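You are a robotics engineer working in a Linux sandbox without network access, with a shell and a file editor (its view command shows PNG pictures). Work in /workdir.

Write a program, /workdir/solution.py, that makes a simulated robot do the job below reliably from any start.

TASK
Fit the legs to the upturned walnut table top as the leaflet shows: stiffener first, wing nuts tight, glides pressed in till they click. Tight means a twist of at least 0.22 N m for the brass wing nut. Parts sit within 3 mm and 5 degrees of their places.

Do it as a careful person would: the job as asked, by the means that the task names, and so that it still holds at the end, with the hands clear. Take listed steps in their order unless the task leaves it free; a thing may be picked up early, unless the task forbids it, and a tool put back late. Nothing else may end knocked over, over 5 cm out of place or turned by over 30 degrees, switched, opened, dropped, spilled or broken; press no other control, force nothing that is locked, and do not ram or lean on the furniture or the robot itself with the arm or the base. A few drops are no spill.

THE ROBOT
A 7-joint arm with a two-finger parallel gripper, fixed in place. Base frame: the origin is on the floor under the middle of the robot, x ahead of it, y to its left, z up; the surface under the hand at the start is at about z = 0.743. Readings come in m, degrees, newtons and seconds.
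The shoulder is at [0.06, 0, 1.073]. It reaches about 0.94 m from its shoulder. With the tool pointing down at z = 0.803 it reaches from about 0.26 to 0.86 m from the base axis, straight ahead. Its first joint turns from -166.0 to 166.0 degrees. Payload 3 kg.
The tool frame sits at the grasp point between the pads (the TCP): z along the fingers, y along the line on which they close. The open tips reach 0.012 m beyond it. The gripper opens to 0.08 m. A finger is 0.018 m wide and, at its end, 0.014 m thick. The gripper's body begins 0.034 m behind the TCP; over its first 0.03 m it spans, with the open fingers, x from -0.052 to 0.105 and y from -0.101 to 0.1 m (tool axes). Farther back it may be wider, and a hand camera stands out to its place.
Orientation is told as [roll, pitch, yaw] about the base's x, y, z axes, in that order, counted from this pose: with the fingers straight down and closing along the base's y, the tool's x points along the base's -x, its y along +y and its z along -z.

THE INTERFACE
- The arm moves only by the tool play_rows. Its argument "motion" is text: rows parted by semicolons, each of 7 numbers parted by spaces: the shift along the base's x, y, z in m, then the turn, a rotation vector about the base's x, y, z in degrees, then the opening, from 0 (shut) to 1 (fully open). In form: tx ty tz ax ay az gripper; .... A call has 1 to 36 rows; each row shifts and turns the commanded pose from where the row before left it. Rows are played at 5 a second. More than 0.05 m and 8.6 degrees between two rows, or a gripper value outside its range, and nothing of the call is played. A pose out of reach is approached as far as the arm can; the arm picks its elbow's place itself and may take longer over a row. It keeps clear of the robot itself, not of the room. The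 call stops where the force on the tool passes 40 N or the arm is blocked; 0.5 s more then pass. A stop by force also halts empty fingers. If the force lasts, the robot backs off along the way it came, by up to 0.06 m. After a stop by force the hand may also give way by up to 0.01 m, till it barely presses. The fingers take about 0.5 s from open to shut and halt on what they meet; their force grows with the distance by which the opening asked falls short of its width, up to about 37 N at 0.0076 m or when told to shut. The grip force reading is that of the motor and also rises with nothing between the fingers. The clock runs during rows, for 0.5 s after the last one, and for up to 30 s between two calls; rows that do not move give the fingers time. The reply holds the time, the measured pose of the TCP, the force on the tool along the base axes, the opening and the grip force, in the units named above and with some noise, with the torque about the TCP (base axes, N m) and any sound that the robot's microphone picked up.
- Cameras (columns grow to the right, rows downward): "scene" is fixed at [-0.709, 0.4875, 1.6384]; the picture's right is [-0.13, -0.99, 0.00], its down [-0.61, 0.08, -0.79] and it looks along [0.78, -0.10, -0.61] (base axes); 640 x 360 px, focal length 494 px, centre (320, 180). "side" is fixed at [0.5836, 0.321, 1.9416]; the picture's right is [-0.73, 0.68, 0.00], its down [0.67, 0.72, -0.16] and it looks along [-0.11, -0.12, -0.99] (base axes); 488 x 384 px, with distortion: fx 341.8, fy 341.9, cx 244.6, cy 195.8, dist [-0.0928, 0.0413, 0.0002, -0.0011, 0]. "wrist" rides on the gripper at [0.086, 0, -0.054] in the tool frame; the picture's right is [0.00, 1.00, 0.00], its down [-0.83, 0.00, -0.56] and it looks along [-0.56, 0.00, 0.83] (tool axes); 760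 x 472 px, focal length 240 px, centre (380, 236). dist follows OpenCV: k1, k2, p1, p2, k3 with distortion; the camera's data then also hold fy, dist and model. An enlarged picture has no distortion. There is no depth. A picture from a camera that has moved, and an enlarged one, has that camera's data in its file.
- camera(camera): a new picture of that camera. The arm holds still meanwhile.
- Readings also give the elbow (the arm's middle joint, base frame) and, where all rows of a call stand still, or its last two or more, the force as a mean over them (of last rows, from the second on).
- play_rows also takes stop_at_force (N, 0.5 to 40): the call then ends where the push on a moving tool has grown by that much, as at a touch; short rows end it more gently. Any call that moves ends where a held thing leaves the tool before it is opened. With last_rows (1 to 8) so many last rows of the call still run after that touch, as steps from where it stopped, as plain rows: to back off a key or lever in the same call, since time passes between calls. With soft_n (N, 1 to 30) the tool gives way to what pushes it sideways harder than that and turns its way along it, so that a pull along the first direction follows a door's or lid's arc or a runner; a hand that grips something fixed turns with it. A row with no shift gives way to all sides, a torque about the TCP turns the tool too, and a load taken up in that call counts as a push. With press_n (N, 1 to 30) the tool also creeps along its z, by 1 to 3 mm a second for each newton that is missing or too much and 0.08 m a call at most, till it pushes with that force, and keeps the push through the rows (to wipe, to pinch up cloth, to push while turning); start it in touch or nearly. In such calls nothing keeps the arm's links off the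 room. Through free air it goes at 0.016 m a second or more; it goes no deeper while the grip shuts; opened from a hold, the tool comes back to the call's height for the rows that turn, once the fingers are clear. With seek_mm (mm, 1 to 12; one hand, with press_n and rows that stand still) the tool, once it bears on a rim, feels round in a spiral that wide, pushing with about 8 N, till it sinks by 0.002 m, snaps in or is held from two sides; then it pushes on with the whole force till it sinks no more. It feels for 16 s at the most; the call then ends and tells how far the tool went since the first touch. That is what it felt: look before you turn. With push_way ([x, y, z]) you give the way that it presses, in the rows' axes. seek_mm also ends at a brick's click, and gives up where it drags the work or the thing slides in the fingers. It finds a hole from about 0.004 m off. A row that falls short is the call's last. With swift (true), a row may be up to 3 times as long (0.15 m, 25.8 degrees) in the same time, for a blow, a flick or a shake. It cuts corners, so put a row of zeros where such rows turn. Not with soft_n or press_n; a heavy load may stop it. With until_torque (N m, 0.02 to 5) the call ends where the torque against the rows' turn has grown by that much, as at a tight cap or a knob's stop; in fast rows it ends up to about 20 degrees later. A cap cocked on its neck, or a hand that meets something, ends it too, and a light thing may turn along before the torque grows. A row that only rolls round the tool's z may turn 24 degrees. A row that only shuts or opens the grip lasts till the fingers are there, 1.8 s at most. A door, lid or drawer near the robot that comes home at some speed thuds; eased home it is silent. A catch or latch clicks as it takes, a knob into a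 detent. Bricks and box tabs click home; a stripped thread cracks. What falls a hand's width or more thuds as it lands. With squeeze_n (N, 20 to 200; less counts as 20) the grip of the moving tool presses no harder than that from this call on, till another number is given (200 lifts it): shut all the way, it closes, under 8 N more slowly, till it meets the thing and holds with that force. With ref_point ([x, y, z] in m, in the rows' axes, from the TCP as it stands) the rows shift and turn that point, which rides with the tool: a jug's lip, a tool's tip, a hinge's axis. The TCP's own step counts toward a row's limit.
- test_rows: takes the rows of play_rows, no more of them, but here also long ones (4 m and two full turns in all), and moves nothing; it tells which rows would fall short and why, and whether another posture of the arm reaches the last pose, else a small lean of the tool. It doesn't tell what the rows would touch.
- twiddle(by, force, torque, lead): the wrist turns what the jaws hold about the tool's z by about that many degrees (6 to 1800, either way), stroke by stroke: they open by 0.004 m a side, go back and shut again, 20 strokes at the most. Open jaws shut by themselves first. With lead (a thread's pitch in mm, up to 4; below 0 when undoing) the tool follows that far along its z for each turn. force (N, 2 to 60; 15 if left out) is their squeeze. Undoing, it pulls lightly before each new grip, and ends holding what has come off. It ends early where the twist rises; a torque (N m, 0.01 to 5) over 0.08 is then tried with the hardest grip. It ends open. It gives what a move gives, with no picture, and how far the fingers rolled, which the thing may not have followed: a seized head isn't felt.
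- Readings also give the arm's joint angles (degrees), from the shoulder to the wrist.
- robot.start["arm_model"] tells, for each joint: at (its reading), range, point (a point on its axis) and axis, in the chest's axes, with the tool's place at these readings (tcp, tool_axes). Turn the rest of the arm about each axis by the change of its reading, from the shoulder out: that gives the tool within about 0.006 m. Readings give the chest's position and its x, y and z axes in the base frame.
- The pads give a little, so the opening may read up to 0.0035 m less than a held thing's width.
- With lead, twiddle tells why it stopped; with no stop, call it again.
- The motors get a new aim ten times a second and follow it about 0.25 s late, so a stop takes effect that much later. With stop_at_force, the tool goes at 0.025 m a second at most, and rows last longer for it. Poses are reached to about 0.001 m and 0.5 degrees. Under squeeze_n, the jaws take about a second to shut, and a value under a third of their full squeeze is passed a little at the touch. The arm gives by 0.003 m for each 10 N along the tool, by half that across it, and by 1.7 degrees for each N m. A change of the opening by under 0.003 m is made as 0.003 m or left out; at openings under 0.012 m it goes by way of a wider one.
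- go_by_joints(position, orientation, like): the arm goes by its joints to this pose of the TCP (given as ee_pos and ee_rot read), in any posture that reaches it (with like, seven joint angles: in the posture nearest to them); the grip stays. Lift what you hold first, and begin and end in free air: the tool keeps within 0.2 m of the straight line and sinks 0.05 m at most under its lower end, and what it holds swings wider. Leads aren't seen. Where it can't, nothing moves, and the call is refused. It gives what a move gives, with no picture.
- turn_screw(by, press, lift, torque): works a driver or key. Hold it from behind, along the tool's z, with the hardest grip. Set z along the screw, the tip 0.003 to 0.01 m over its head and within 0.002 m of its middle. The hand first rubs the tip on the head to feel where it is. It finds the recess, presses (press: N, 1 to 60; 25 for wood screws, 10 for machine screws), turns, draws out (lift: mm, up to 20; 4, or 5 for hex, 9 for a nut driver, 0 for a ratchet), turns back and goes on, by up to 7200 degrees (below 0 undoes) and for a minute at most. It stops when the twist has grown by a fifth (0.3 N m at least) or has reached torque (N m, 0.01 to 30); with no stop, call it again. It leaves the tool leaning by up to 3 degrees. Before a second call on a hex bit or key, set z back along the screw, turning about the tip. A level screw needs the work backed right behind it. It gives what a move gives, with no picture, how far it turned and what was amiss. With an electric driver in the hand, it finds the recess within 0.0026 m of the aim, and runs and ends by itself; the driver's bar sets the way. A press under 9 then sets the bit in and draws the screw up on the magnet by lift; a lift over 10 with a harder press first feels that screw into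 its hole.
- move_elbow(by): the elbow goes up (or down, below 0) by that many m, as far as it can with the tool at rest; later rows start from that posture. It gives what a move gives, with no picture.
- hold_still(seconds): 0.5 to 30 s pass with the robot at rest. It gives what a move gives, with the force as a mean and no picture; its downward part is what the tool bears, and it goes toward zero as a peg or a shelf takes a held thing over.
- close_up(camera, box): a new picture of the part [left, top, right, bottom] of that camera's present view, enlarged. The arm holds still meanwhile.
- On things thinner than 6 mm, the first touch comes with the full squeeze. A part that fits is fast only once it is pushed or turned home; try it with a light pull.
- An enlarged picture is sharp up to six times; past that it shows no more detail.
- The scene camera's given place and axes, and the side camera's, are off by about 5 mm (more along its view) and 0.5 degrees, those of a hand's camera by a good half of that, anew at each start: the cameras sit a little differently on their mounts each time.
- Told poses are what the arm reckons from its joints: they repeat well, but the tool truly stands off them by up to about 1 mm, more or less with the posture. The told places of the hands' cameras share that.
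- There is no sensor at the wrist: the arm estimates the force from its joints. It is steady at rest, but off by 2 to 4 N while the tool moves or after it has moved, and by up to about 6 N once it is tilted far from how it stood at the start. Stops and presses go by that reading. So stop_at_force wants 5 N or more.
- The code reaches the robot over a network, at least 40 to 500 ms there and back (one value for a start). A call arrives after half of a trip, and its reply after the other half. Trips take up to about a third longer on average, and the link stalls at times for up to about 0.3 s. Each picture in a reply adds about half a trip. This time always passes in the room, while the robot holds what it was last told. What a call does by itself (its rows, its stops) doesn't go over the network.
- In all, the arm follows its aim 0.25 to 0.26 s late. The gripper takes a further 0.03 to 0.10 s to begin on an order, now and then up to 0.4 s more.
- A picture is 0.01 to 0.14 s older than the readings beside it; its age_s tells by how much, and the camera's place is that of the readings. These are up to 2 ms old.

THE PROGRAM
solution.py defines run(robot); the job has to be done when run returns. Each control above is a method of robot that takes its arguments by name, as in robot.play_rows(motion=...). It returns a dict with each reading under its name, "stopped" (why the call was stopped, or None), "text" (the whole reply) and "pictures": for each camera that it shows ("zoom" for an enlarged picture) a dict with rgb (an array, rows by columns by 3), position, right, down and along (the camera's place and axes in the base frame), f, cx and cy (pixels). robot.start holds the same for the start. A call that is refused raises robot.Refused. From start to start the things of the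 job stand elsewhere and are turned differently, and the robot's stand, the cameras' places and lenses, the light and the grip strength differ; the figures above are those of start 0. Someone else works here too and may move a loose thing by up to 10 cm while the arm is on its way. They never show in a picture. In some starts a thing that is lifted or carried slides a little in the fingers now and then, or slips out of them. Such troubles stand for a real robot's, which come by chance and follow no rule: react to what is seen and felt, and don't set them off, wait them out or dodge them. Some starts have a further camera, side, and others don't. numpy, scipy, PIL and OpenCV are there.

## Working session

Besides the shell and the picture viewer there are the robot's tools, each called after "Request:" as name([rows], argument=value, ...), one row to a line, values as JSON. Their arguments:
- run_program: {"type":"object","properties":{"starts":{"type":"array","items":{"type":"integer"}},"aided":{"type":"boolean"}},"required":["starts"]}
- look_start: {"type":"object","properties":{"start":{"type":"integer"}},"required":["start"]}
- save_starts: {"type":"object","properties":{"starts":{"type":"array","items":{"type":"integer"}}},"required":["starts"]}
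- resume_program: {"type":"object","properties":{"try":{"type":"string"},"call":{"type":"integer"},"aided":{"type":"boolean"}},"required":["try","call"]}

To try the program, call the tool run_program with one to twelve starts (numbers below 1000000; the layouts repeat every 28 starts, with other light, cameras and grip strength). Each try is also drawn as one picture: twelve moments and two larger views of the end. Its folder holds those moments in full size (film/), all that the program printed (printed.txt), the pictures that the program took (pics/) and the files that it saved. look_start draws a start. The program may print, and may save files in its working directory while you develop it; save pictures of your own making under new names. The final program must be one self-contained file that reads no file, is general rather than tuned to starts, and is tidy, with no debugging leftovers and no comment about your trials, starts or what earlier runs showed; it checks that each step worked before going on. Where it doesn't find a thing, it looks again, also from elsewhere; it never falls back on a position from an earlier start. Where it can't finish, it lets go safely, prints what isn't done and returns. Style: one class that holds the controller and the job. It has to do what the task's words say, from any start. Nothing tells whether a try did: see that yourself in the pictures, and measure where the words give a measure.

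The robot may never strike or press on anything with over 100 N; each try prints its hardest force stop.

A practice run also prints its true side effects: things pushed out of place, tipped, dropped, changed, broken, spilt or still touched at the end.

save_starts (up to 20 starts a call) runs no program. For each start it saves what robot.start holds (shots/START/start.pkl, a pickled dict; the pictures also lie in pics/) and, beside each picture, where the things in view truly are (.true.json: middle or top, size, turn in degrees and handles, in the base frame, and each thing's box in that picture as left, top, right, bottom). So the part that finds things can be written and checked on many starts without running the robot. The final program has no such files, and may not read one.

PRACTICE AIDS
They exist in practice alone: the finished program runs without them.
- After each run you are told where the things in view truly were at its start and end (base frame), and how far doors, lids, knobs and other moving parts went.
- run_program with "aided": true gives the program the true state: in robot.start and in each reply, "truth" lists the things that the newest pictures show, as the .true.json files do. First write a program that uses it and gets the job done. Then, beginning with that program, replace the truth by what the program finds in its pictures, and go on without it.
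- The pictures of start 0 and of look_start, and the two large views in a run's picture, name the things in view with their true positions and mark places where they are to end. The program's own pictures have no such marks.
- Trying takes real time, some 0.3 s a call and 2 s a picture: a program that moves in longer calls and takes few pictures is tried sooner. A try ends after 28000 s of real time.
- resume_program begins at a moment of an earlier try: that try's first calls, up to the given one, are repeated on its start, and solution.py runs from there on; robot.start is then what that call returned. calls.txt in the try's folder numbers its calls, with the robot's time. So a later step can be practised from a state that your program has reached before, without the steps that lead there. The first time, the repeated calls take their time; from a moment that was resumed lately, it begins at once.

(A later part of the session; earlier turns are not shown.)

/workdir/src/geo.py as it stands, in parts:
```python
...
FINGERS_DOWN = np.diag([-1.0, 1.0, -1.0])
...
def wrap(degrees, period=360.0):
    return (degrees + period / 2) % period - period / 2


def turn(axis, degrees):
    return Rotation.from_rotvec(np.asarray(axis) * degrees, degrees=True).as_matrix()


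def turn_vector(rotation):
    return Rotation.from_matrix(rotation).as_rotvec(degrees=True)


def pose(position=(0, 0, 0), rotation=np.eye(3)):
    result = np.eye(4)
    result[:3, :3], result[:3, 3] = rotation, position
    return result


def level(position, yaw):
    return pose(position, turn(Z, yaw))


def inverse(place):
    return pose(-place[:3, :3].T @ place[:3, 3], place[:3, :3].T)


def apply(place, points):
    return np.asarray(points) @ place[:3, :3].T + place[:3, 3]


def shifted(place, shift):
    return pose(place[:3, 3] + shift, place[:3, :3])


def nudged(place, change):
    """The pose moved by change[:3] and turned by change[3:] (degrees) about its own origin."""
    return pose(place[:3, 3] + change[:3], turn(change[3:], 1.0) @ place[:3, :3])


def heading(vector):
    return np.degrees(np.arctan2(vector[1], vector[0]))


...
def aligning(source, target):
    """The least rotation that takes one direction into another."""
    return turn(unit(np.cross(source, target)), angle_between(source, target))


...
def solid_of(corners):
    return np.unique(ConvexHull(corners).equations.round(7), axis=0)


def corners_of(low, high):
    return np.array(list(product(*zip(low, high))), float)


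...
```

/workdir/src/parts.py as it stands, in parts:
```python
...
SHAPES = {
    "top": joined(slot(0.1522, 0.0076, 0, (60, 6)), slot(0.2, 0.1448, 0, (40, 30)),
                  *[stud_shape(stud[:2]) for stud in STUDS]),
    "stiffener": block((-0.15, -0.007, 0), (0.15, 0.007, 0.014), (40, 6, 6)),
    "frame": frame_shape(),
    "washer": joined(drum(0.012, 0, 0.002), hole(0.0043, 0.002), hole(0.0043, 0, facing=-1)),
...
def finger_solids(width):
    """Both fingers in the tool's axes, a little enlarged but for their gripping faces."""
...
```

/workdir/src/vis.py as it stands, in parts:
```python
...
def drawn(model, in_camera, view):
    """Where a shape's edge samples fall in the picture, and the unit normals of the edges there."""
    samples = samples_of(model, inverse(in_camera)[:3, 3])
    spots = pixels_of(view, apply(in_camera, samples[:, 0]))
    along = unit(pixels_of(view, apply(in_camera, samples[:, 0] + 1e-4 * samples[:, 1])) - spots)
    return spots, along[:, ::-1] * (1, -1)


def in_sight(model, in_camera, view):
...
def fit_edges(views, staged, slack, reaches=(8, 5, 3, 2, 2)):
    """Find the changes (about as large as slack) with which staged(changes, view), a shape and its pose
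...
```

View /tmp/a.png

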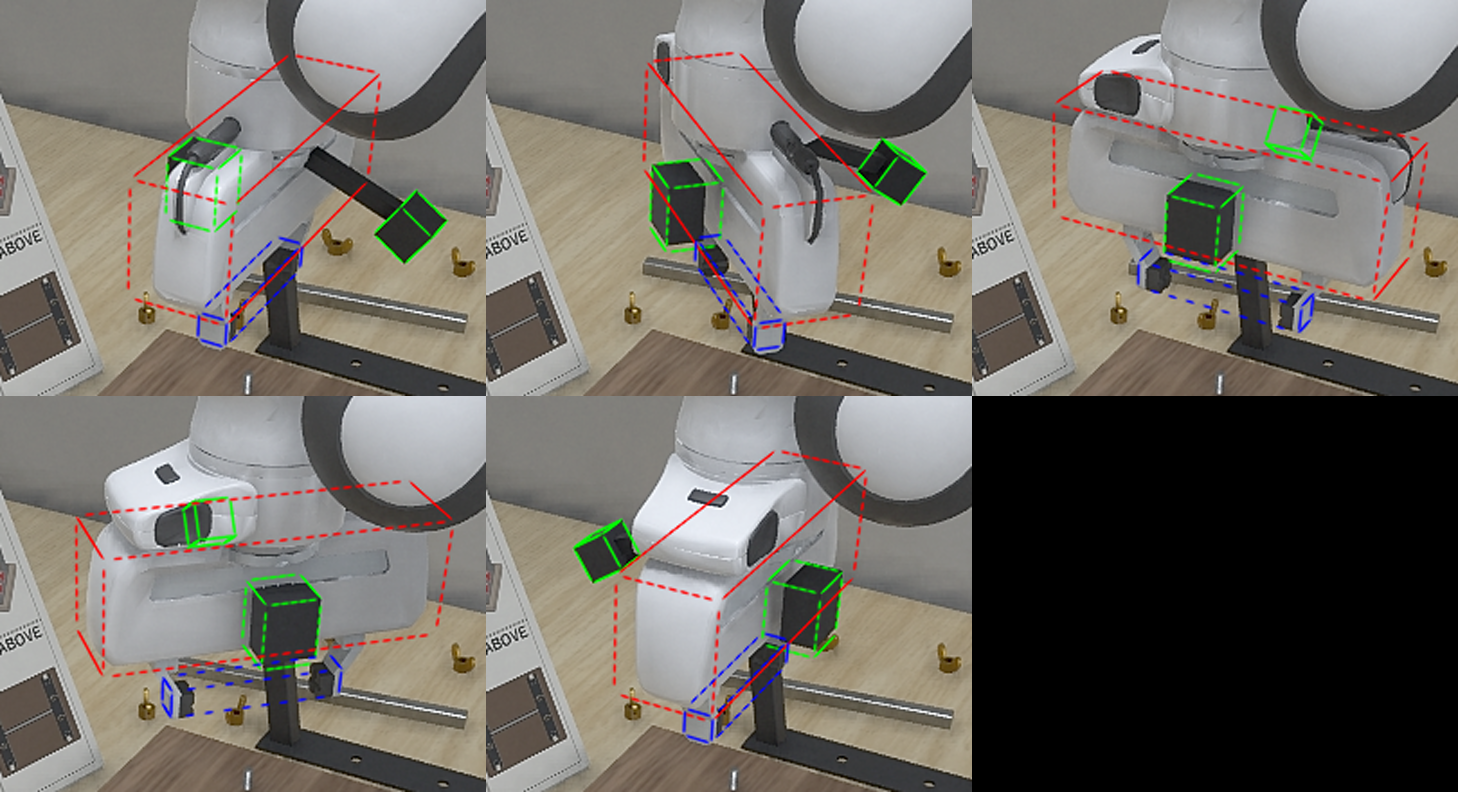

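```bash
cd /workdir; ls; cat src/head.py src/geo.py
```

```text
dev.py
mont.py
pics
runs
shots
solution.py
src
start0
from itertools import product
from types import SimpleNamespace as Record

import cv2
import numpy as np
from scipy.spatial import ConvexHull
from scipy.spatial.transform import Rotation

# ---------------------------------------------------------------- poses

X, Y, Z = np.eye(3)
FINGERS_DOWN = np.diag([-1.0, 1.0, -1.0])


def unit(vector):
    return vector / (np.linalg.norm(vector, axis=-1, keepdims=True) + 1e-12)


def wrap(degrees, period=360.0):
    return (degrees + period / 2) % period - period / 2


def turn(axis, degrees):
    return Rotation.from_rotvec(np.asarray(axis) * degrees, degrees=True).as_matrix()


def turn_vector(rotation):
    return Rotation.from_matrix(rotation).as_rotvec(degrees=True)


def pose(position=(0, 0, 0), rotation=np.eye(3)):
    result = np.eye(4)
    result[:3, :3], result[:3, 3] = rotation, position
    return result


def level(position, yaw):
    return pose(position, turn(Z, yaw))


def inverse(place):
    return pose(-place[:3, :3].T @ place[:3, 3], place[:3, :3].T)


def apply(place, points):
    return np.asarray(points) @ place[:3, :3].T + place[:3, 3]


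def shifted(place, shift):
    return pose(place[:3, 3] + shift, place[:3, :3])


def nudged(place, change):
    """The pose moved by change[:3] and turned by change[3:] (degrees) about its own origin."""
    return pose(place[:3, 3] + change[:3], turn(change[3:], 1.0) @ place[:3, :3])


def heading(vector):
    return np.degrees(np.arctan2(vector[1], vector[0]))


def toward(degrees):
    return np.array([np.cos(np.radians(degrees)), np.sin(np.radians(degrees)), 0.0])


def angle_between(first, second):
    return np.degrees(np.arccos(np.clip(unit(first) @ unit(second), -1, 1)))


def aligning(source, target):
    """The least rotation that takes one direction into another."""
    return turn(unit(np.cross(source, target)), angle_between(source, target))


# ---------------------------------------------------------------- shapes
# A shape has edge samples (point, tangent, normals of the two faces that meet there),
# round walls (x, y, radius, low, high) whose outline depends on the eye, and convex
# solids (rows of planes) that hide what lies behind them.

def shape(edges=(), walls=(), solids=()):
    return Record(edges=np.array(edges, float).reshape(-1, 4, 3), walls=list(walls), solids=list(solids))


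def joined(*shapes):
    return shape(np.concatenate([part.edges for part in shapes]),
                 [wall for part in shapes for wall in part.walls],
                 [solid for part in shapes for solid in part.solids])


def solid_of(corners):
    return np.unique(ConvexHull(corners).equations.round(7), axis=0)


def corners_of(low, high):
    return np.array(list(product(*zip(low, high))), float)


def line(start, end, first_face, second_face, count):
    start, end = np.array(start, float), np.array(end, float)
    return shape([[start + (end - start) * share, unit(end - start), first_face, second_face]
                  for share in np.linspace(0, 1, count + 2)[1:-1]])


def ring(radius, height, first_face, second_face, at=(0, 0), count=32):
    """A circle round z; each face is given by its normal as (outward, upward)."""
    rays = [toward(angle) for angle in np.arange(count) * 360 / count]
    return shape([[ray * radius + (*at, height), np.cross(Z, ray), ray * first_face[0] + Z * first_face[1],
                   ray * second_face[0] + Z * second_face[1]] for ray in rays])


def hole(radius, height, at=(0, 0), facing=1, count=20):
    return ring(radius, height, (0, facing), (0, facing), at, count)


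def drum(radius, low, high, at=(0, 0), bevel=0.0, count=32):
    """An upright cylinder with bevelled rims."""
    steps = [(radius - bevel, low, (0, -1), (1, -1)), (radius, low + bevel, (1, -1), (1, 0)),
             (radius, high - bevel, (1, 0), (1, 1)), (radius - bevel, high, (1, 1), (0, 1))]
    if not bevel:
        steps = [(radius, low, (0, -1), (1, 0)), (radius, high, (1, 0), (0, 1))]
    rims = joined(*[ring(*step, at, count) for step in steps])
    return shape(rims.edges, [(*at, radius, low + bevel, high - bevel)], [solid_of(rims.edges[:, 0])])


def prism(outline, low, high, counts, rotation=np.eye(3)):
    """A convex outline (anticlockwise) drawn out along z; counts: samples on each side, then on each upright."""
    corners = np.column_stack([outline, np.zeros(len(outline))])
    sides = list(zip(corners, np.roll(corners, -1, axis=0)))
    faces = [unit(np.cross(end - start, Z)) for start, end in sides]
    lines = []
    for index, (start, end) in enumerate(sides):
        lines += [line(start + low * Z, end + low * Z, faces[index], -Z, counts[index]),
                  line(start + high * Z, end + high * Z, faces[index], Z, counts[index]),
                  line(start + low * Z, start + high * Z, faces[index], faces[index - 1], counts[-1])]
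    solid = solid_of(np.vstack([corners + low * Z, corners + high * Z]) @ rotation.T)
    return shape(joined(*lines).edges @ rotation.T, solids=[solid])


def block(low, high, counts):
    outline = [(low[0], low[1]), (high[0], low[1]), (high[0], high[1]), (low[0], high[1])]
    return prism(outline, low[2], high[2], [*counts[:2], *counts])


def slot(half_x, half_y, height, counts):
    corners = [(-half_x, -half_y, height), (half_x, -half_y, height), (half_x, half_y, height),
               (-half_x, half_y, height)]
    return joined(*[line(corners[i], corners[(i + 1) % 4], Z, Z, counts[i % 2]) for i in range(4)])


def samples_of(model, eye):
    """The edge samples together with the outlines of the round walls, as seen from the eye."""
    found = [model.edges]
    for x, y, radius, low, high in model.walls:
        offset = eye[:2] - (x, y)
        spread = np.degrees(np.arccos(min(1.0, radius / (np.linalg.norm(offset) + 1e-9))))
        for side in (-1, 1):
            outline = np.tile([toward(heading(offset) + side * spread) * radius + (x, y, 0), Z,
                               toward(heading(offset)), toward(heading(offset))], (5, 1, 1))
            outline[:, 0, 2] = np.linspace(low, high, 7)[1:-1]
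            found.append(outline)
    return np.concatenate(found)


def hidden(points, eye, solids, skin=0.0002):
    """Which points have one of the solids between them and the eye."""
    rays = eye - points
    result = np.zeros(len(points), bool)
    for planes in solids:
        outside = points @ planes[:, :3].T + planes[:, 3] + skin
        rate = rays @ planes[:, :3].T
        crossing = -outside / np.where(np.abs(rate) < 1e-12, 1e-12, rate)
        enter = np.where(rate <= -1e-12, crossing, 0).max(axis=1)
        leave = np.where(rate > -1e-12, crossing, 1).min(axis=1)
        result |= np.minimum(leave, 1) > np.maximum(enter, 0)
    return result
```

```bash
cd /workdir; cat src/parts.py src/vis.py; cat dev.py; cat /tmp/expbase.py
```

```text
# ---------------------------------------------------------------- the parts (m, each in its own axes)

STUDS = [np.array([x, y, 0.0]) for x in (-0.145, 0.145) for y in (-0.04, 0.04)]
STUD_HEIGHT, TOP_HEIGHT = 0.020, 0.030
PLATE, LEG_HEIGHT, LEG_SPAN = 0.004, 0.120, 0.126
WING = [(0.006, 0.0018), (0.0135, 0.0042), (0.0194, 0.013), (0.0177, 0.0198), (0.0119, 0.0202), (0.0061, 0.0099)]


def stud_shape(at=(0, 0), low=0.0):
    shank = drum(0.0039, low, STUD_HEIGHT - 0.001, at)
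    return shape(hole(0.003, STUD_HEIGHT, at).edges, shank.walls, shank.solids)


def frame_shape():
    pieces = [block((-0.024, -0.137, 0), (0.024, 0.137, PLATE), (6, 30, 1))]
    slant = [(0.0973, PLATE), (0.1187, PLATE), (LEG_SPAN + 0.0107, 0.108), (LEG_SPAN - 0.0107, 0.108)]
    for side in (-1, 1):
        middle = np.array([0, side * LEG_SPAN, 0])
        pieces += [prism(slant, -0.0107, 0.0107, [3, 14, 3, 14, 3], turn(Z, 90 * side) @ turn(X, 90)),
                   block(middle + (-0.0107, -0.0107, 0.108), middle + (0.0107, 0.0107, LEG_HEIGHT), (8, 8, 2)),
                   hole(0.004, LEG_HEIGHT, middle[:2]), hole(0.005, PLATE, (0, side * 0.04))]
    return joined(*pieces)


SHAPES = {
    "top": joined(slot(0.1522, 0.0076, 0, (60, 6)), slot(0.2, 0.1448, 0, (40, 30)),
                  *[stud_shape(stud[:2]) for stud in STUDS]),
    "stiffener": block((-0.15, -0.007, 0), (0.15, 0.007, 0.014), (40, 6, 6)),
    "frame": frame_shape(),
    "washer": joined(drum(0.012, 0, 0.002), hole(0.0043, 0.002), hole(0.0043, 0, facing=-1)),
    "nut": joined(drum(0.008, 0, 0.010), hole(0.0043, 0.010), hole(0.0043, 0, facing=-1),
                  *[prism(WING, -0.0018, 0.0018, [4] * 6 + [1], turn(Z, yaw) @ turn(X, 90)) for yaw in (0, 180)]),
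    "glide": joined(drum(0.013, 0.010, 0.021, bevel=0.0012), drum(0.0037, 0, 0.0112, bevel=0.001, count=16)),
}


def finger_solids(width):
    """Both fingers in the tool's axes, a little enlarged but for their gripping faces."""
    pad = corners_of((-0.0098, 0.0, -0.0085), (0.0098, 0.0155, 0.013))
    shank = np.vstack([corners_of((-0.0105, 0.006, -0.006), (0.0105, 0.017, -0.005)),
                       corners_of((-0.012, 0.012, -0.046), (0.012, 0.036, -0.030))])
    return [(piece + (0, width / 2, 0)) * (1, side, 1) for piece in (pad, shank) for side in (-1, 1)]


# ---------------------------------------------------------------- fitting shapes to pictures
# A view has an image, a lens (f, cx, cy), the camera's pose and the solids of the hand.

def pixels_of(view, in_camera):
    depth = np.maximum(in_camera[..., 2:], 1e-3)
    return in_camera[..., :2] / depth * view.f + view.centre


def drawn(model, in_camera, view):
    """Where a shape's edge samples fall in the picture, and the unit normals of the edges there."""
    samples = samples_of(model, inverse(in_camera)[:3, 3])
    spots = pixels_of(view, apply(in_camera, samples[:, 0]))
    along = unit(pixels_of(view, apply(in_camera, samples[:, 0] + 1e-4 * samples[:, 1])) - spots)
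    return spots, along[:, ::-1] * (1, -1)


def in_sight(model, in_camera, view):
    eye = inverse(in_camera)[:3, 3]
    samples = samples_of(model, eye)
    rays = unit(eye - samples[:, 0])
    points = apply(in_camera, samples[:, 0])
    spots = pixels_of(view, points)
    seen = (np.einsum("nfk,nk->nf", samples[:, 2:], rays).max(axis=1) > 0.03) & (points[:, 2] > 0.02)
    seen &= np.all((spots > 4) & (spots < np.array(view.image.shape[1::-1]) - 5), axis=1)
    seen[seen] = ~hidden(samples[seen, 0], eye, model.solids)
    seen[seen] = ~hidden(points[seen], np.zeros(3), view.blinds)
    return seen


def colours_at(image, spots):
    grid = spots.astype(np.float32)
    return cv2.remap(image, grid[..., 0], grid[..., 1], cv2.INTER_LINEAR, borderMode=cv2.BORDER_REPLICATE)


def edges_near(view, spots, normals, reach):
    """For each sample, the signed distance in pixels to the likeliest edge, and that edge's clearness."""
    steps = np.arange(-reach - 2, reach + 2.1, 0.5)
    across = spots[:, None] + steps[:, None] * normals[:, None]
    along = (normals[:, ::-1] * (1, -1))[:, None]
    profile = np.mean([colours_at(view.image, across + offset * along) for offset in (-2, 0, 2)], axis=0)
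    slope = np.linalg.norm(profile[:, 4:] - profile[:, :-4], axis=2)
    clear = slope / (profile[:, 2:-2].mean(axis=2) + 40)
    steps = steps[2:-2]
    peak = np.zeros(slope.shape, bool)
    peak[:, 1:-1] = (slope[:, 1:-1] >= slope[:, :-2]) & (slope[:, 1:-1] > slope[:, 2:])
    merit = peak * clear / (clear + 0.12) * np.exp(-0.7 * (steps / reach) ** 2)
    rows, best = np.arange(len(spots)), np.clip(merit.argmax(axis=1), 1, len(steps) - 2)
    before, middle, after = (slope[rows, best + offset] for offset in (-1, 0, 1))
    fine = np.clip(0.25 * (before - after) / np.minimum(before - 2 * middle + after, -1e-6), -0.25, 0.25)
    return steps[best] + fine, np.clip((clear[rows, best] - 0.03) / 0.09, 0, 1) * peak[rows, best]


def fit_edges(views, staged, slack, reaches=(8, 5, 3, 2, 2)):
    """Find the changes (about as large as slack) with which staged(changes, view), a shape and its pose
    in the camera, lies on the pictures' edges. Also tells what share of the samples found an edge."""
    slack = np.array(slack, float)
    free = np.flatnonzero(slack)
    changes, support = np.zeros(len(slack)), 0.0
    for reach in reaches:
        slopes, gaps, trust = [], [], []
        for view in views:
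            model, place = staged(changes, view)
            seen = in_sight(model, place, view)
            if not seen.any():
                continue
            spots, normals = (values[seen] for values in drawn(model, place, view))
            gap, clear = edges_near(view, spots, normals, reach)
            tried = [drawn(*staged(changes + 0.01 * slack * (np.arange(len(slack)) == index), view), view)[0]
                     for index in free]
            slopes.append(100 * np.einsum("pnk,nk->np", np.array(tried)[:, seen] - spots, normals))
            gaps.append(gap)
            trust.append(clear)
        if not gaps:
            return changes, 0.0
        slopes, gaps, trust = map(np.concatenate, (slopes, gaps, trust))
        step = np.zeros(len(free))
        for width in np.geomspace(reach, max(0.6, reach / 5), 6):
            weight = trust / (1 + ((gaps - slopes @ step) / width) ** 2) ** 2 / (4 * width ** 2)
            step = np.linalg.solve(slopes.T * weight @ slopes + np.eye(len(free)),
                                   slopes.T * weight @ gaps - changes[free] / slack[free])
        changes[free] += step * slack[free]
        support = float(np.mean(trust * (np.abs(gaps - slopes @ step) < 1.5)))
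    return changes, support


import pickle
for _f in ('head','geo','vis'): exec(open(f'/workdir/src/{_f}.py').read())
np.set_printoptions(precision=3,suppress=True,linewidth=160)
def mkview(p):
    return Record(image=cv2.GaussianBlur(p['rgb'].astype(np.float32),(0,0),0.8),rgb=p['rgb'],f=p['f'],centre=np.array([p['cx'],p['cy']])-0.5,
      told=pose(p['position'],Rotation.from_matrix(np.array([p['right'],p['down'],p['along']]).T).as_matrix()),blinds=[])
def overlay(view,model,place,im=None,col=(0,255,0)):
    if im is None: im=np.ascontiguousarray((255*(view.rgb/255.)**0.7).astype(np.uint8))
    s,n=drawn(model,place,view); v=in_sight(model,place,view)
    for p,q in zip(s[v],n[v]):
        t=q[::-1]*(1,-1)*2
        cv2.line(im,tuple(((p-t)*16).astype(int)),tuple(((p+t)*16).astype(int)),col,1,cv2.LINE_AA,4)
    return im
def sheet(ims,cols,w=None,out='/tmp/a.png'):
    if w: ims=[cv2.resize(i,(w,int(i.shape[0]*w/i.shape[1])),interpolation=cv2.INTER_AREA) for i in ims]
    ims=list(ims)
    while len(ims)%cols: ims.append(ims[0]*0)
    cv2.imwrite(out,np.vstack([np.hstack(ims[k:k+cols]) for k in range(0,len(ims),cols)])[...,::-1])
import pickle,time
np.set_printoptions(precision=2,suppress=True,linewidth=200)
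class A:
    def __init__(self,robot):
        self.robot=robot; self.reading=robot.start; self.opening=1.0; self.log=[]
        self.mount=inverse(self.hand)@self.told(robot.start['pictures']['wrist'])
    @staticmethod
    def told(p): return pose(p['position'],Rotation.from_matrix(np.array([p['right'],p['down'],p['along']]).T).as_matrix())
    @property
    def hand(self): return pose(self.reading['ee_pos'],Rotation.from_euler('xyz',self.reading['ee_rot'],degrees=True).as_matrix()@FINGERS_DOWN)
    def rows(self,rows,**k):
        self.reading=self.robot.play_rows(motion=';'.join(' '.join('%.6f'%v for v in [*r,self.opening]) for r in rows),**k); return self.reading
    def err(self,T): return np.r_[T[:3,3]-self.hand[:3,3],turn_vector(T[:3,:3]@self.hand[:3,:3].T)]
    def go(self,T,step=0.04,rest=1,**k):
        e=self.err(T); n=int(max(1,np.ceil(np.linalg.norm(e[:3])/step),np.ceil(np.linalg.norm(e[3:])/8)))
        self.rows([e/n]*n+[np.zeros(6)]*rest,**k)
    def zoom(self,P,half,tag):
        q=apply(inverse(self.hand@self.mount),P); u=380+240*q[0]/q[2]; v=236+240*q[1]/q[2]
        u=np.clip(u,half*1.61,760-half*1.61); v=np.clip(v,half,472-half)
        r=self.robot.close_up(camera='wrist',box=[int(u-half*1.61),int(v-half),int(u+half*1.61),int(v+half)])
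        self.log.append((tag,r['pictures']['zoom'],self.hand,self.reading['gripper_width']))
def H(p,yaw,tilt=(0,0,0)): return pose(p,turn(tilt,1)@turn(Z,yaw)@FINGERS_DOWN)
```

View /workdir/start0/pics/000_scene.png

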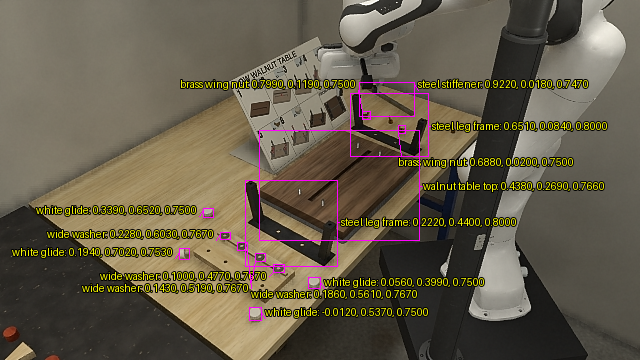

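```bash
cd /workdir; ls shots shots/2 shots/2/pics; python3 -c "
import json
d=json.load(open('shots/2/pics/000_scene.true.json'))
print(json.dumps(d)[:3000])
"; cat solution.py | tail -40
```

```text
shots:
0
1
10
11
12
13
2
28
29
3
30
31
32
33
34
35
36
37
38
39
4
40
41
5
6
7
8
9

shots/2:
pics
start.pkl

shots/2/pics:
000_scene.json
000_scene.png
000_scene.true.json
000_side.json
000_side.png
000_side.true.json
000_wrist.json
000_wrist.png
000_wrist.true.json
{"time_s": 0.0, "things": [{"name": "steel stiffener", "centre": [0.576, -0.378, 0.747], "size": [0.3, 0.014, 0.014], "yaw": 8.0, "tilt": 0, "foot_top_z": [0.74, 0.754], "box": [335, 121, 417, 141]}, {"name": "steel leg frame", "centre": [0.491, 0.252, 0.8], "size": [0.048, 0.274, 0.12], "yaw": -96.0, "tilt": 0, "foot_top_z": [0.74, 0.86], "box": [252, 195, 355, 290]}, {"name": "steel leg frame", "centre": [0.452, -0.293, 0.8], "size": [0.048, 0.274, 0.12], "yaw": -89.0, "tilt": 0, "foot_top_z": [0.74, 0.86], "box": [361, 110, 447, 167]}, {"name": "wide washer", "centre": [0.41, 0.332, 0.767], "size": [0.024, 0.024, 0.002], "yaw": -90.0, "tilt": 0, "foot_top_z": [0.766, 0.768], "box": [308, 283, 319, 293]}, {"name": "wide washer", "centre": [0.47, 0.332, 0.767], "size": [0.024, 0.024, 0.002], "yaw": -90.0, "tilt": 0, "foot_top_z": [0.766, 0.768], "box": [284, 272, 295, 281]}, {"name": "wide washer", "centre": [0.53, 0.332, 0.767], "size": [0.024, 0.024, 0.002], "yaw": -90.0, "tilt": 0, "foot_top_z": [0.766, 0.768], "box": [262, 261, 273, 270]}, {"name": "wide washer", "centre": [0.59, 0.332, 0.767], "size": [0.024, 0.024, 0.002], "yaw": -90.0, "tilt": 0, "foot_top_z": [0.766, 0.768], "box": [241, 251, 252, 260]}, {"name": "brass wing nut", "centre": [0.466, -0.502, 0.75], "size": [0.039, 0.016, 0.021], "yaw": -39.0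, "tilt": 0, "foot_top_z": [0.74, 0.761], "box": [412, 119, 419, 127]}, {"name": "white glide", "centre": [0.71, 0.395, 0.75], "size": [0.026, 0.026, 0.021], "yaw": 121.0, "tilt": 0, "foot_top_z": [0.74, 0.761], "box": [183, 251, 196, 262]}, {"name": "brass wing nut", "centre": [0.589, -0.48, 0.75], "size": [0.039, 0.016, 0.021], "yaw": -17.0, "tilt": 0, "foot_top_z": [0.74, 0.761], "box": [378, 114, 386, 121]}, {"name": "white glide", "centre": [0.321, 0.309, 0.75], "size": [0.026, 0.026, 0.021], "yaw": 0.0, "tilt": 0, "foot_top_z": [0.74, 0.761], "box": [349, 294, 362, 308]}, {"name": "brass wing nut", "centre": [0.615, -0.302, 0.75], "size": [0.039, 0.016, 0.021], "yaw": 90.0, "tilt": 0, "foot_top_z": [0.74, 0.761]}, {"name": "white glide", "centre": [0.346, 0.368, 0.75], "size": [0.026, 0.026, 0.021], "yaw": -92.0, "tilt": 0, "foot_top_z": [0.74, 0.761], "box": [325, 310, 338, 324]}, {"name": "brass wing nut", "centre": [0.691, -0.27, 0.75], "size": [0.039, 0.016, 0.021], "yaw": 123.0, "tilt": 0, "foot_top_z": [0.74, 0.761]}, {"name": "white glide", "centre": [0.59, 0.471, 0.75], "size": [0.026, 0.026, 0.021], "yaw": 146.0, "tilt": 0, "foot_top_z": [0.74, 0.761], "box": [198, 297, 211, 310]}, {"name": "walnut table top", "centre": [0.5, -0.02, 0.766], "size": [0.4, 0.29, 0.047], "yaw": -90.0, "tilt": 0, "foot_top_z": [0.743, 0.79], "box": [267, 140, 421, 257]}]}
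class A:
    def __init__(self,robot):
        self.robot=robot; self.reading=robot.start; self.opening=1.0; self.log=[]
        self.mount=inverse(self.hand)@self.told(robot.start['pictures']['wrist'])
    @staticmethod
    def told(p): return pose(p['position'],Rotation.from_matrix(np.array([p['right'],p['down'],p['along']]).T).as_matrix())
    @property
    def hand(self): return pose(self.reading['ee_pos'],Rotation.from_euler('xyz',self.reading['ee_rot'],degrees=True).as_matrix()@FINGERS_DOWN)
    def rows(self,rows,**k):
        self.reading=self.robot.play_rows(motion=';'.join(' '.join('%.6f'%v for v in [*r,self.opening]) for r in rows),**k); return self.reading
    def err(self,T): return np.r_[T[:3,3]-self.hand[:3,3],turn_vector(T[:3,:3]@self.hand[:3,:3].T)]
    def go(self,T,step=0.04,rest=1,**k):
        e=self.err(T); n=int(max(1,np.ceil(np.linalg.norm(e[:3])/step),np.ceil(np.linalg.norm(e[3:])/8)))
        self.rows([e/n]*n+[np.zeros(6)]*rest,**k)
    def zoom(self,P,half,tag):
        q=apply(inverse(self.hand@self.mount),P); u=380+240*q[0]/q[2]; v=236+240*q[1]/q[2]
        u=np.clip(u,half*1.61,760-half*1.61); v=np.clip(v,half,472-half)
        r=self.robot.close_up(camera='wrist',box=[int(u-half*1.61),int(v-half),int(u+half*1.61),int(v+half)])
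        self.log.append((tag,r['pictures']['zoom'],self.hand,self.reading['gripper_width']))
def H(p,yaw,tilt=(0,0,0)): return pose(p,turn(tilt,1)@turn(Z,yaw)@FINGERS_DOWN)

def run(robot):
    c=A(robot); f=open('log.txt','w')
    G=H([0.55,0.0,0.9],10); c.go(G)
    for ax in (0,1,2,5):
      for st in ((0.0002,0.0005) if ax<3 else (0.1,)):
        out=[]; h0=c.hand
        for k in [1]*8+[-1]*8:
            r=np.zeros(6); r[ax]=k*st; c.rows([r]); e=-c.err(h0)*[1e3,1e3,1e3,1,1,1]; out.append(e)
        out=np.array(out)
        print('axis',ax,st,np.round(out[:,ax],1),'others',np.abs(np.delete(out,ax,1)).max(0),file=f)
    # long moves, command tracked
    rng=np.random.default_rng(1); h0=c.hand; cum=np.zeros(6)
    for k in range(8):
        d=np.r_[rng.normal(size=3)*0.01,0,0,0]; cum+=d; c.rows([d/2]*2); a=(-c.err(h0)-cum)*[1e3,1e3,1e3,1,1,1]
        c.rows([np.zeros(6)]*5); b=(-c.err(h0)-cum)*[1e3,1e3,1e3,1,1,1]
        print('move',d[:3]*1000,a,b,file=f)
    for k in range(8):
        d=np.r_[rng.normal(size=3)*0.01,0,0,0]; cum+=d; c.rows([d+[0,0,0.004,0,0,0]]+[[0,0,-0.001,0,0,0]]*4); a=(-c.err(h0)-cum)*[1e3,1e3,1e3,1,1,1]
        print('down',d[:3]*1000,a,file=f)
```

```bash
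cd /workdir; cat > /tmp/core.py <<'EOF'
import pickle,time,os
np.set_printoptions(precision=2,suppress=True,linewidth=200)
MOUNT = pose((.0861, 0, -.0543), Rotation.from_matrix([[0, -.82692, -.56231], [1, 0, 0], [0, -.56231, .82692]]).as_matrix())
TIP=0.0129
LOG=open('log.txt','w')
def log(*a): print(*a,file=LOG,flush=True)
def H(p,yaw,tilt=(0,0,0)): return pose(p,turn(tilt,1)@turn(Z,yaw)@FINGERS_DOWN)
def diff(a,b): return np.r_[a[:3,3]-b[:3,3],turn_vector(a[:3,:3]@b[:3,:3].T)]
MM=np.array([1e3,1e3,1e3,1,1,1])
def split(place):
    up=-place[:3,2]; tilt=aligning(Z,up); az=heading(place[:3,3])
    yaw=heading((tilt.T@place[:3,:3]@FINGERS_DOWN)[:,0])
    return np.r_[place[:3,3],turn_vector(tilt),az+45+wrap(yaw-az-45)]
class A:
    def __init__(self,robot):
        self.robot=robot; self.reading=robot.start; self.opening=min(1,self.width/0.08); self.aim=self.hand; self.mount=MOUNT; self.n=0; self.pics=[]
    @property
    def hand(self): return pose(self.reading['ee_pos'],Rotation.from_euler('xyz',self.reading['ee_rot'],degrees=True).as_matrix()@FINGERS_DOWN)
    @property
    def width(self): return self.reading['gripper_width']
    def say(self,tag=''):
        r=self.reading
        t=r['text']; snd=[l for l in t.split('\n') if 'sound' in l.lower() or 'hear' in l.lower()]
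        log(self.n,tag,'pos',np.array(r['ee_pos'])*1e3,'lag',diff(self.hand,self.aim)*MM,'F',np.array(r['force']),'T',np.array(r['torque']),'w',r['gripper_width'],'ff',r['finger_force'],r['stopped'] or '',snd or '')
    def play(self,path,**k):
        for first in range(0,len(path),36):
            rows=[]
            for t in path[first:first+36]:
                d=diff(t,self.aim); d=np.r_[d[:3].round(4),d[3:].round(1)]
                self.aim=nudged(self.aim,d); rows.append(' '.join('%.4f'%v for v in [*d,self.opening]))
            self.reading=self.robot.play_rows(motion=';'.join(rows),**k); self.n+=1
            if self.reading['stopped']:
                self.say('STOP'); self.aim=self.hand; return self.reading['stopped']
    def line(self,a,b,step=0.04,ang=8):
        a,b=split(a),split(b); d=b-a
        n=int(max(1,np.ceil(np.linalg.norm(d[:3])/step-1e-6),np.ceil((np.linalg.norm(d[3:6])+abs(d[6]))/ang-1e-6)))
        return [H(q[:3],q[6],q[3:6]) for q in np.linspace(a,b,n+1)[1:]]
    def go(self,T,step=0.04,rest=1,ang=8,**k):
        return self.play(self.line(self.aim,T,step,ang)+[T]*rest,**k)
    def grip(self,w,**k):
        self.opening=w/0.08; return self.play([self.aim]*2,**k)
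    def snap(self,points=None,tag='',margin=1.25):
        if points is None: p=self.robot.camera(camera='wrist')['pictures']['wrist']
        else:
            q=apply(inverse(self.hand@self.mount),points).reshape(-1,3); uv=q[:,:2]/np.maximum(q[:,2:],0.01)*240+(380,236)
            c=(uv.max(0)+uv.min(0))/2; half=np.clip((np.ptp(uv,axis=0)/(1.61,1)).max()/2*margin+4,40,236)*np.array([1.61,1])
            c=np.clip(c,half,(760,472)-half)
            p=self.robot.close_up(camera='wrist',box=[int(v) for v in np.round([*(c-half),*(c+half)])])['pictures']['zoom']
        self.n+=1
        v=Record(image=cv2.GaussianBlur(p['rgb'].astype(np.float32),(0,0),0.8),rgb=p['rgb'],f=p['f'],centre=np.array([p['cx'],p['cy']])-0.5,hand=self.hand,
                 blinds=[solid_of(apply(inverse(self.mount),c)) for c in finger_solids(self.width)],tag=tag,width=self.width)
        return v
    def show(self,v,items,tag):
        im=np.ascontiguousarray((255*(v.rgb/255.)**0.7).astype(np.uint8))
        for model,place in items:
            place=inverse(v.hand@self.mount)@place
            s,n=drawn(model,place,v); m=in_sight(model,place,v)
            for p,q in zip(s[m],n[m]):
                t=q[::-1]*(1,-1)*2; cv2.line(im,tuple(((p-t)*16).astype(int)),tuple(((p+t)*16).astype(int)),(0,255,0),1,cv2.LINE_AA,4)
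        cv2.putText(im,tag,(5,20),0,0.7,(255,255,0),2)
        os.makedirs('dbg',exist_ok=True); cv2.imwrite('dbg/%04d_%s.jpg'%(self.n,tag),im[...,::-1])
    def fit(self,kind,place,slack,reaches=(30,20,12,8,5,3,2),tag='',views=None):
        m=SHAPES[kind]; views=views or [self.snap(apply(place,m.edges[:,0]))]
        ch,sup=fit_edges(views,lambda c,v:(m,inverse(v.hand@self.mount)@place@nudged(np.eye(4),c)),slack,reaches)
        place=place@nudged(np.eye(4),ch); log(self.n,'fit',kind,tag,ch*MM,'sup %.2f'%sup); self.show(views[-1],[(m,place)],kind+tag)
        return place
    def calibrate(self,top):
        views=[]; az=heading(top[:3,3])
        for sx,seq in ((-1,(-60,30,120)),(1,(120,30,-60))):
            P=apply(top,(sx*0.145,0,0))
            for k,yaw in enumerate(seq):
                self.go(H(P+Z*(0.15 if k!=1 else 0.06),heading(P)+yaw),rest=2)
                views.append(self.snap(P+corners_of((-.05,-.05,0),(.05,.05,0.02))))
                if k==1: views.append(self.snap())
        m=SHAPES['top']
        ch,sup=fit_edges(views,lambda c,v:(m,inverse(v.hand@MOUNT@nudged(np.eye(4),c[6:]))@nudged(top,c[:6])),[.003,.003,.002,.1,.1,1,.003,.003,.003,.4,.4,.4],(30,30,20,20,12,8,8,5,3,2,2))
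        self.mount=MOUNT@nudged(np.eye(4),ch[6:]); self.top=nudged(top,ch[:6]); log('calib',ch[:6]*MM,ch[6:]*MM,sup)
        self.show(views[1],[(m,self.top)],'calib')
    def save(self,name):
        pickle.dump({k:v for k,v in self.__dict__.items() if k not in('robot','reading')},open(name+'.pkl','wb')); log('SAVED',name,self.n)
    def load(self,path): self.__dict__.update(pickle.load(open(path,'rb')))
    def up(self,z=0.94): self.go(shifted(self.aim,Z*max(0,z-self.aim[2,3])),rest=0)
    def over(self,T,h,z=0.94):
        self.up(z); self.go(shifted(T,Z*(z-T[2,3])),rest=0); self.go(shifted(T,Z*h),rest=2)
def truth(robot,name): return [t for t in robot.start['truth'] if name in t['name']]
EOF
cat > mk.sh <<'EOF'
#!/bin/bash
# mk.sh exp.py : experiment build
cd /workdir; cat src/head.py src/geo.py src/parts.py src/vis.py /tmp/core.py $1 > solution.py
EOF
chmod +x mk.sh
cat > /tmp/e1.py <<'EOF'
def run(robot):
    c=A(robot)
    log(robot.start.keys()); 
    import json
    T=json.load(open('/workdir/shots/2/pics/000_scene.true.json'))['things']
    c.things=[(t['name'],level([*t['centre'][:2],t['foot_top_z'][0]],t['yaw'])) for t in T]
    c.calibrate(level((0.5,-0.02,0.770),-90))
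    c.bench=c.top[2,3]-0.030
    S=[p for n,p in c.things if 'stiff' in n][0]; S[2,3]=c.bench
    G=pose((0,0,0.005+TIP),FINGERS_DOWN)
    c.grip(0.04)
    c.over(S@G,0.05)
    S=c.fit('stiffener',S,[.003,.003,.0003,0,0,2],tag='a')
    c.go(S@G,step=0.01,rest=2); c.say('at')
    c.grip(0.0); c.say('shut')
    c.go(shifted(c.aim,Z*0.06),step=0.02,rest=3); c.say('lift')
    held=inverse(c.hand)@c.fit('stiffener',c.hand@inverse(G),[.002,.0005,.002,.5,2,1],tag='held')
    goal=c.top@level((0,0,0),180)
    c.over(goal@inverse(held),0.01)
    c.say('over')
    c.save('s1')
    v=c.snap(); c.show(v,[(SHAPES['top'],c.top)],'wide')
    held=inverse(c.hand)@c.fit('stiffener',c.hand@held,[.002,.0005,.002,.5,2,1],tag='held2',views=[v],reaches=(5,3,2,2))
    c.go(shifted(goal,Z*0.002)@inverse(held),step=0.002,rest=3); c.say('2mm'); log(diff(c.hand@held,goal)*MM)
    for k in range(6):
        c.go(shifted(c.aim,-Z*0.001),rest=3); c.say('down'); log(diff(c.hand@held,goal)*MM)
    v=c.snap(); c.show(v,[],'in')
    c.grip(0.03); c.say('open')
    c.go(shifted(c.aim,Z*0.05),step=0.01,rest=2)
    v=c.snap(); c.show(v,[],'rel')
    log(c.reading['text'])
    c.save('s2')
EOF
./mk.sh /tmp/e1.py
```

```text
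(no output)
```

Request:
run_program(starts=[2], aided=true)

```text
start 2: the program ran to its end; ended at 52 s after 38 calls; force stops 2, the hardest at 53 N; side effects: none; picture: runs/008_start2/film.png
truly, at the start (base frame, m): steel stiffener middle [0.576, -0.378, 0.747], turned 8.0 degrees; steel leg frame middle [0.491, 0.252, 0.8], turned -96.0 degrees; steel leg frame middle [0.452, -0.293, 0.8], turned -89.0 degrees; wide washer middle [0.41, 0.332, 0.767], turned -90.0 degrees; wide washer middle [0.47, 0.332, 0.767], turned -90.0 degrees; wide washer middle [0.53, 0.332, 0.767], turned -90.0 degrees; wide washer middle [0.59, 0.332, 0.767], turned -90.0 degrees; brass wing nut middle [0.466, -0.502, 0.75], turned -39.0 degrees; white glide middle [0.71, 0.395, 0.75], turned 121.0 degrees; brass wing nut middle [0.589, -0.48, 0.75], turned -17.0 degrees; white glide middle [0.321, 0.309, 0.75], turned 0.0 degrees; brass wing nut middle [0.615, -0.302, 0.75], turned 90.0 degrees; white glide middle [0.346, 0.368, 0.75], turned -92.0 degrees; brass wing nut middle [0.691, -0.27, 0.75], turned 123.0 degrees; white glide middle [0.59, 0.471, 0.75], turned 146.0 degrees; walnut table top middle [0.5, -0.02, 0.766], turned -90.0 degrees
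truly, at the end (base frame, m): steel stiffener middle [0.576, -0.378, 0.747], turned 8.0 degrees; steel leg frame middle [0.491, 0.252, 0.8], turned -96.0 degrees; steel leg frame middle [0.452, -0.295, 0.8], turned -89.0 degrees; wide washer middle [0.41, 0.332, 0.767], turned -90.0 degrees; wide washer middle [0.47, 0.332, 0.767], turned -90.0 degrees; wide washer middle [0.53, 0.332, 0.767], turned -90.0 degrees; wide washer middle [0.59, 0.332, 0.767], turned -90.0 degrees; brass wing nut middle [0.466, -0.502, 0.75], turned -39.0 degrees; white glide middle [0.71, 0.395, 0.75], turned 121.0 degrees; brass wing nut middle [0.589, -0.48, 0.75], turned -17.0 degrees; white glide middle [0.321, 0.309, 0.75], turned 0.0 degrees; brass wing nut middle [0.615, -0.302, 0.75], turned 90.0 degrees; white glide middle [0.346, 0.368, 0.75], turned -92.0 degrees; brass wing nut middle [0.691, -0.27, 0.75], turned 123.0 degrees; white glide middle [0.59, 0.471, 0.75], turned 146.0 degrees; walnut table top middle [0.5, -0.02, 0.766], turned -90.0 degrees
```

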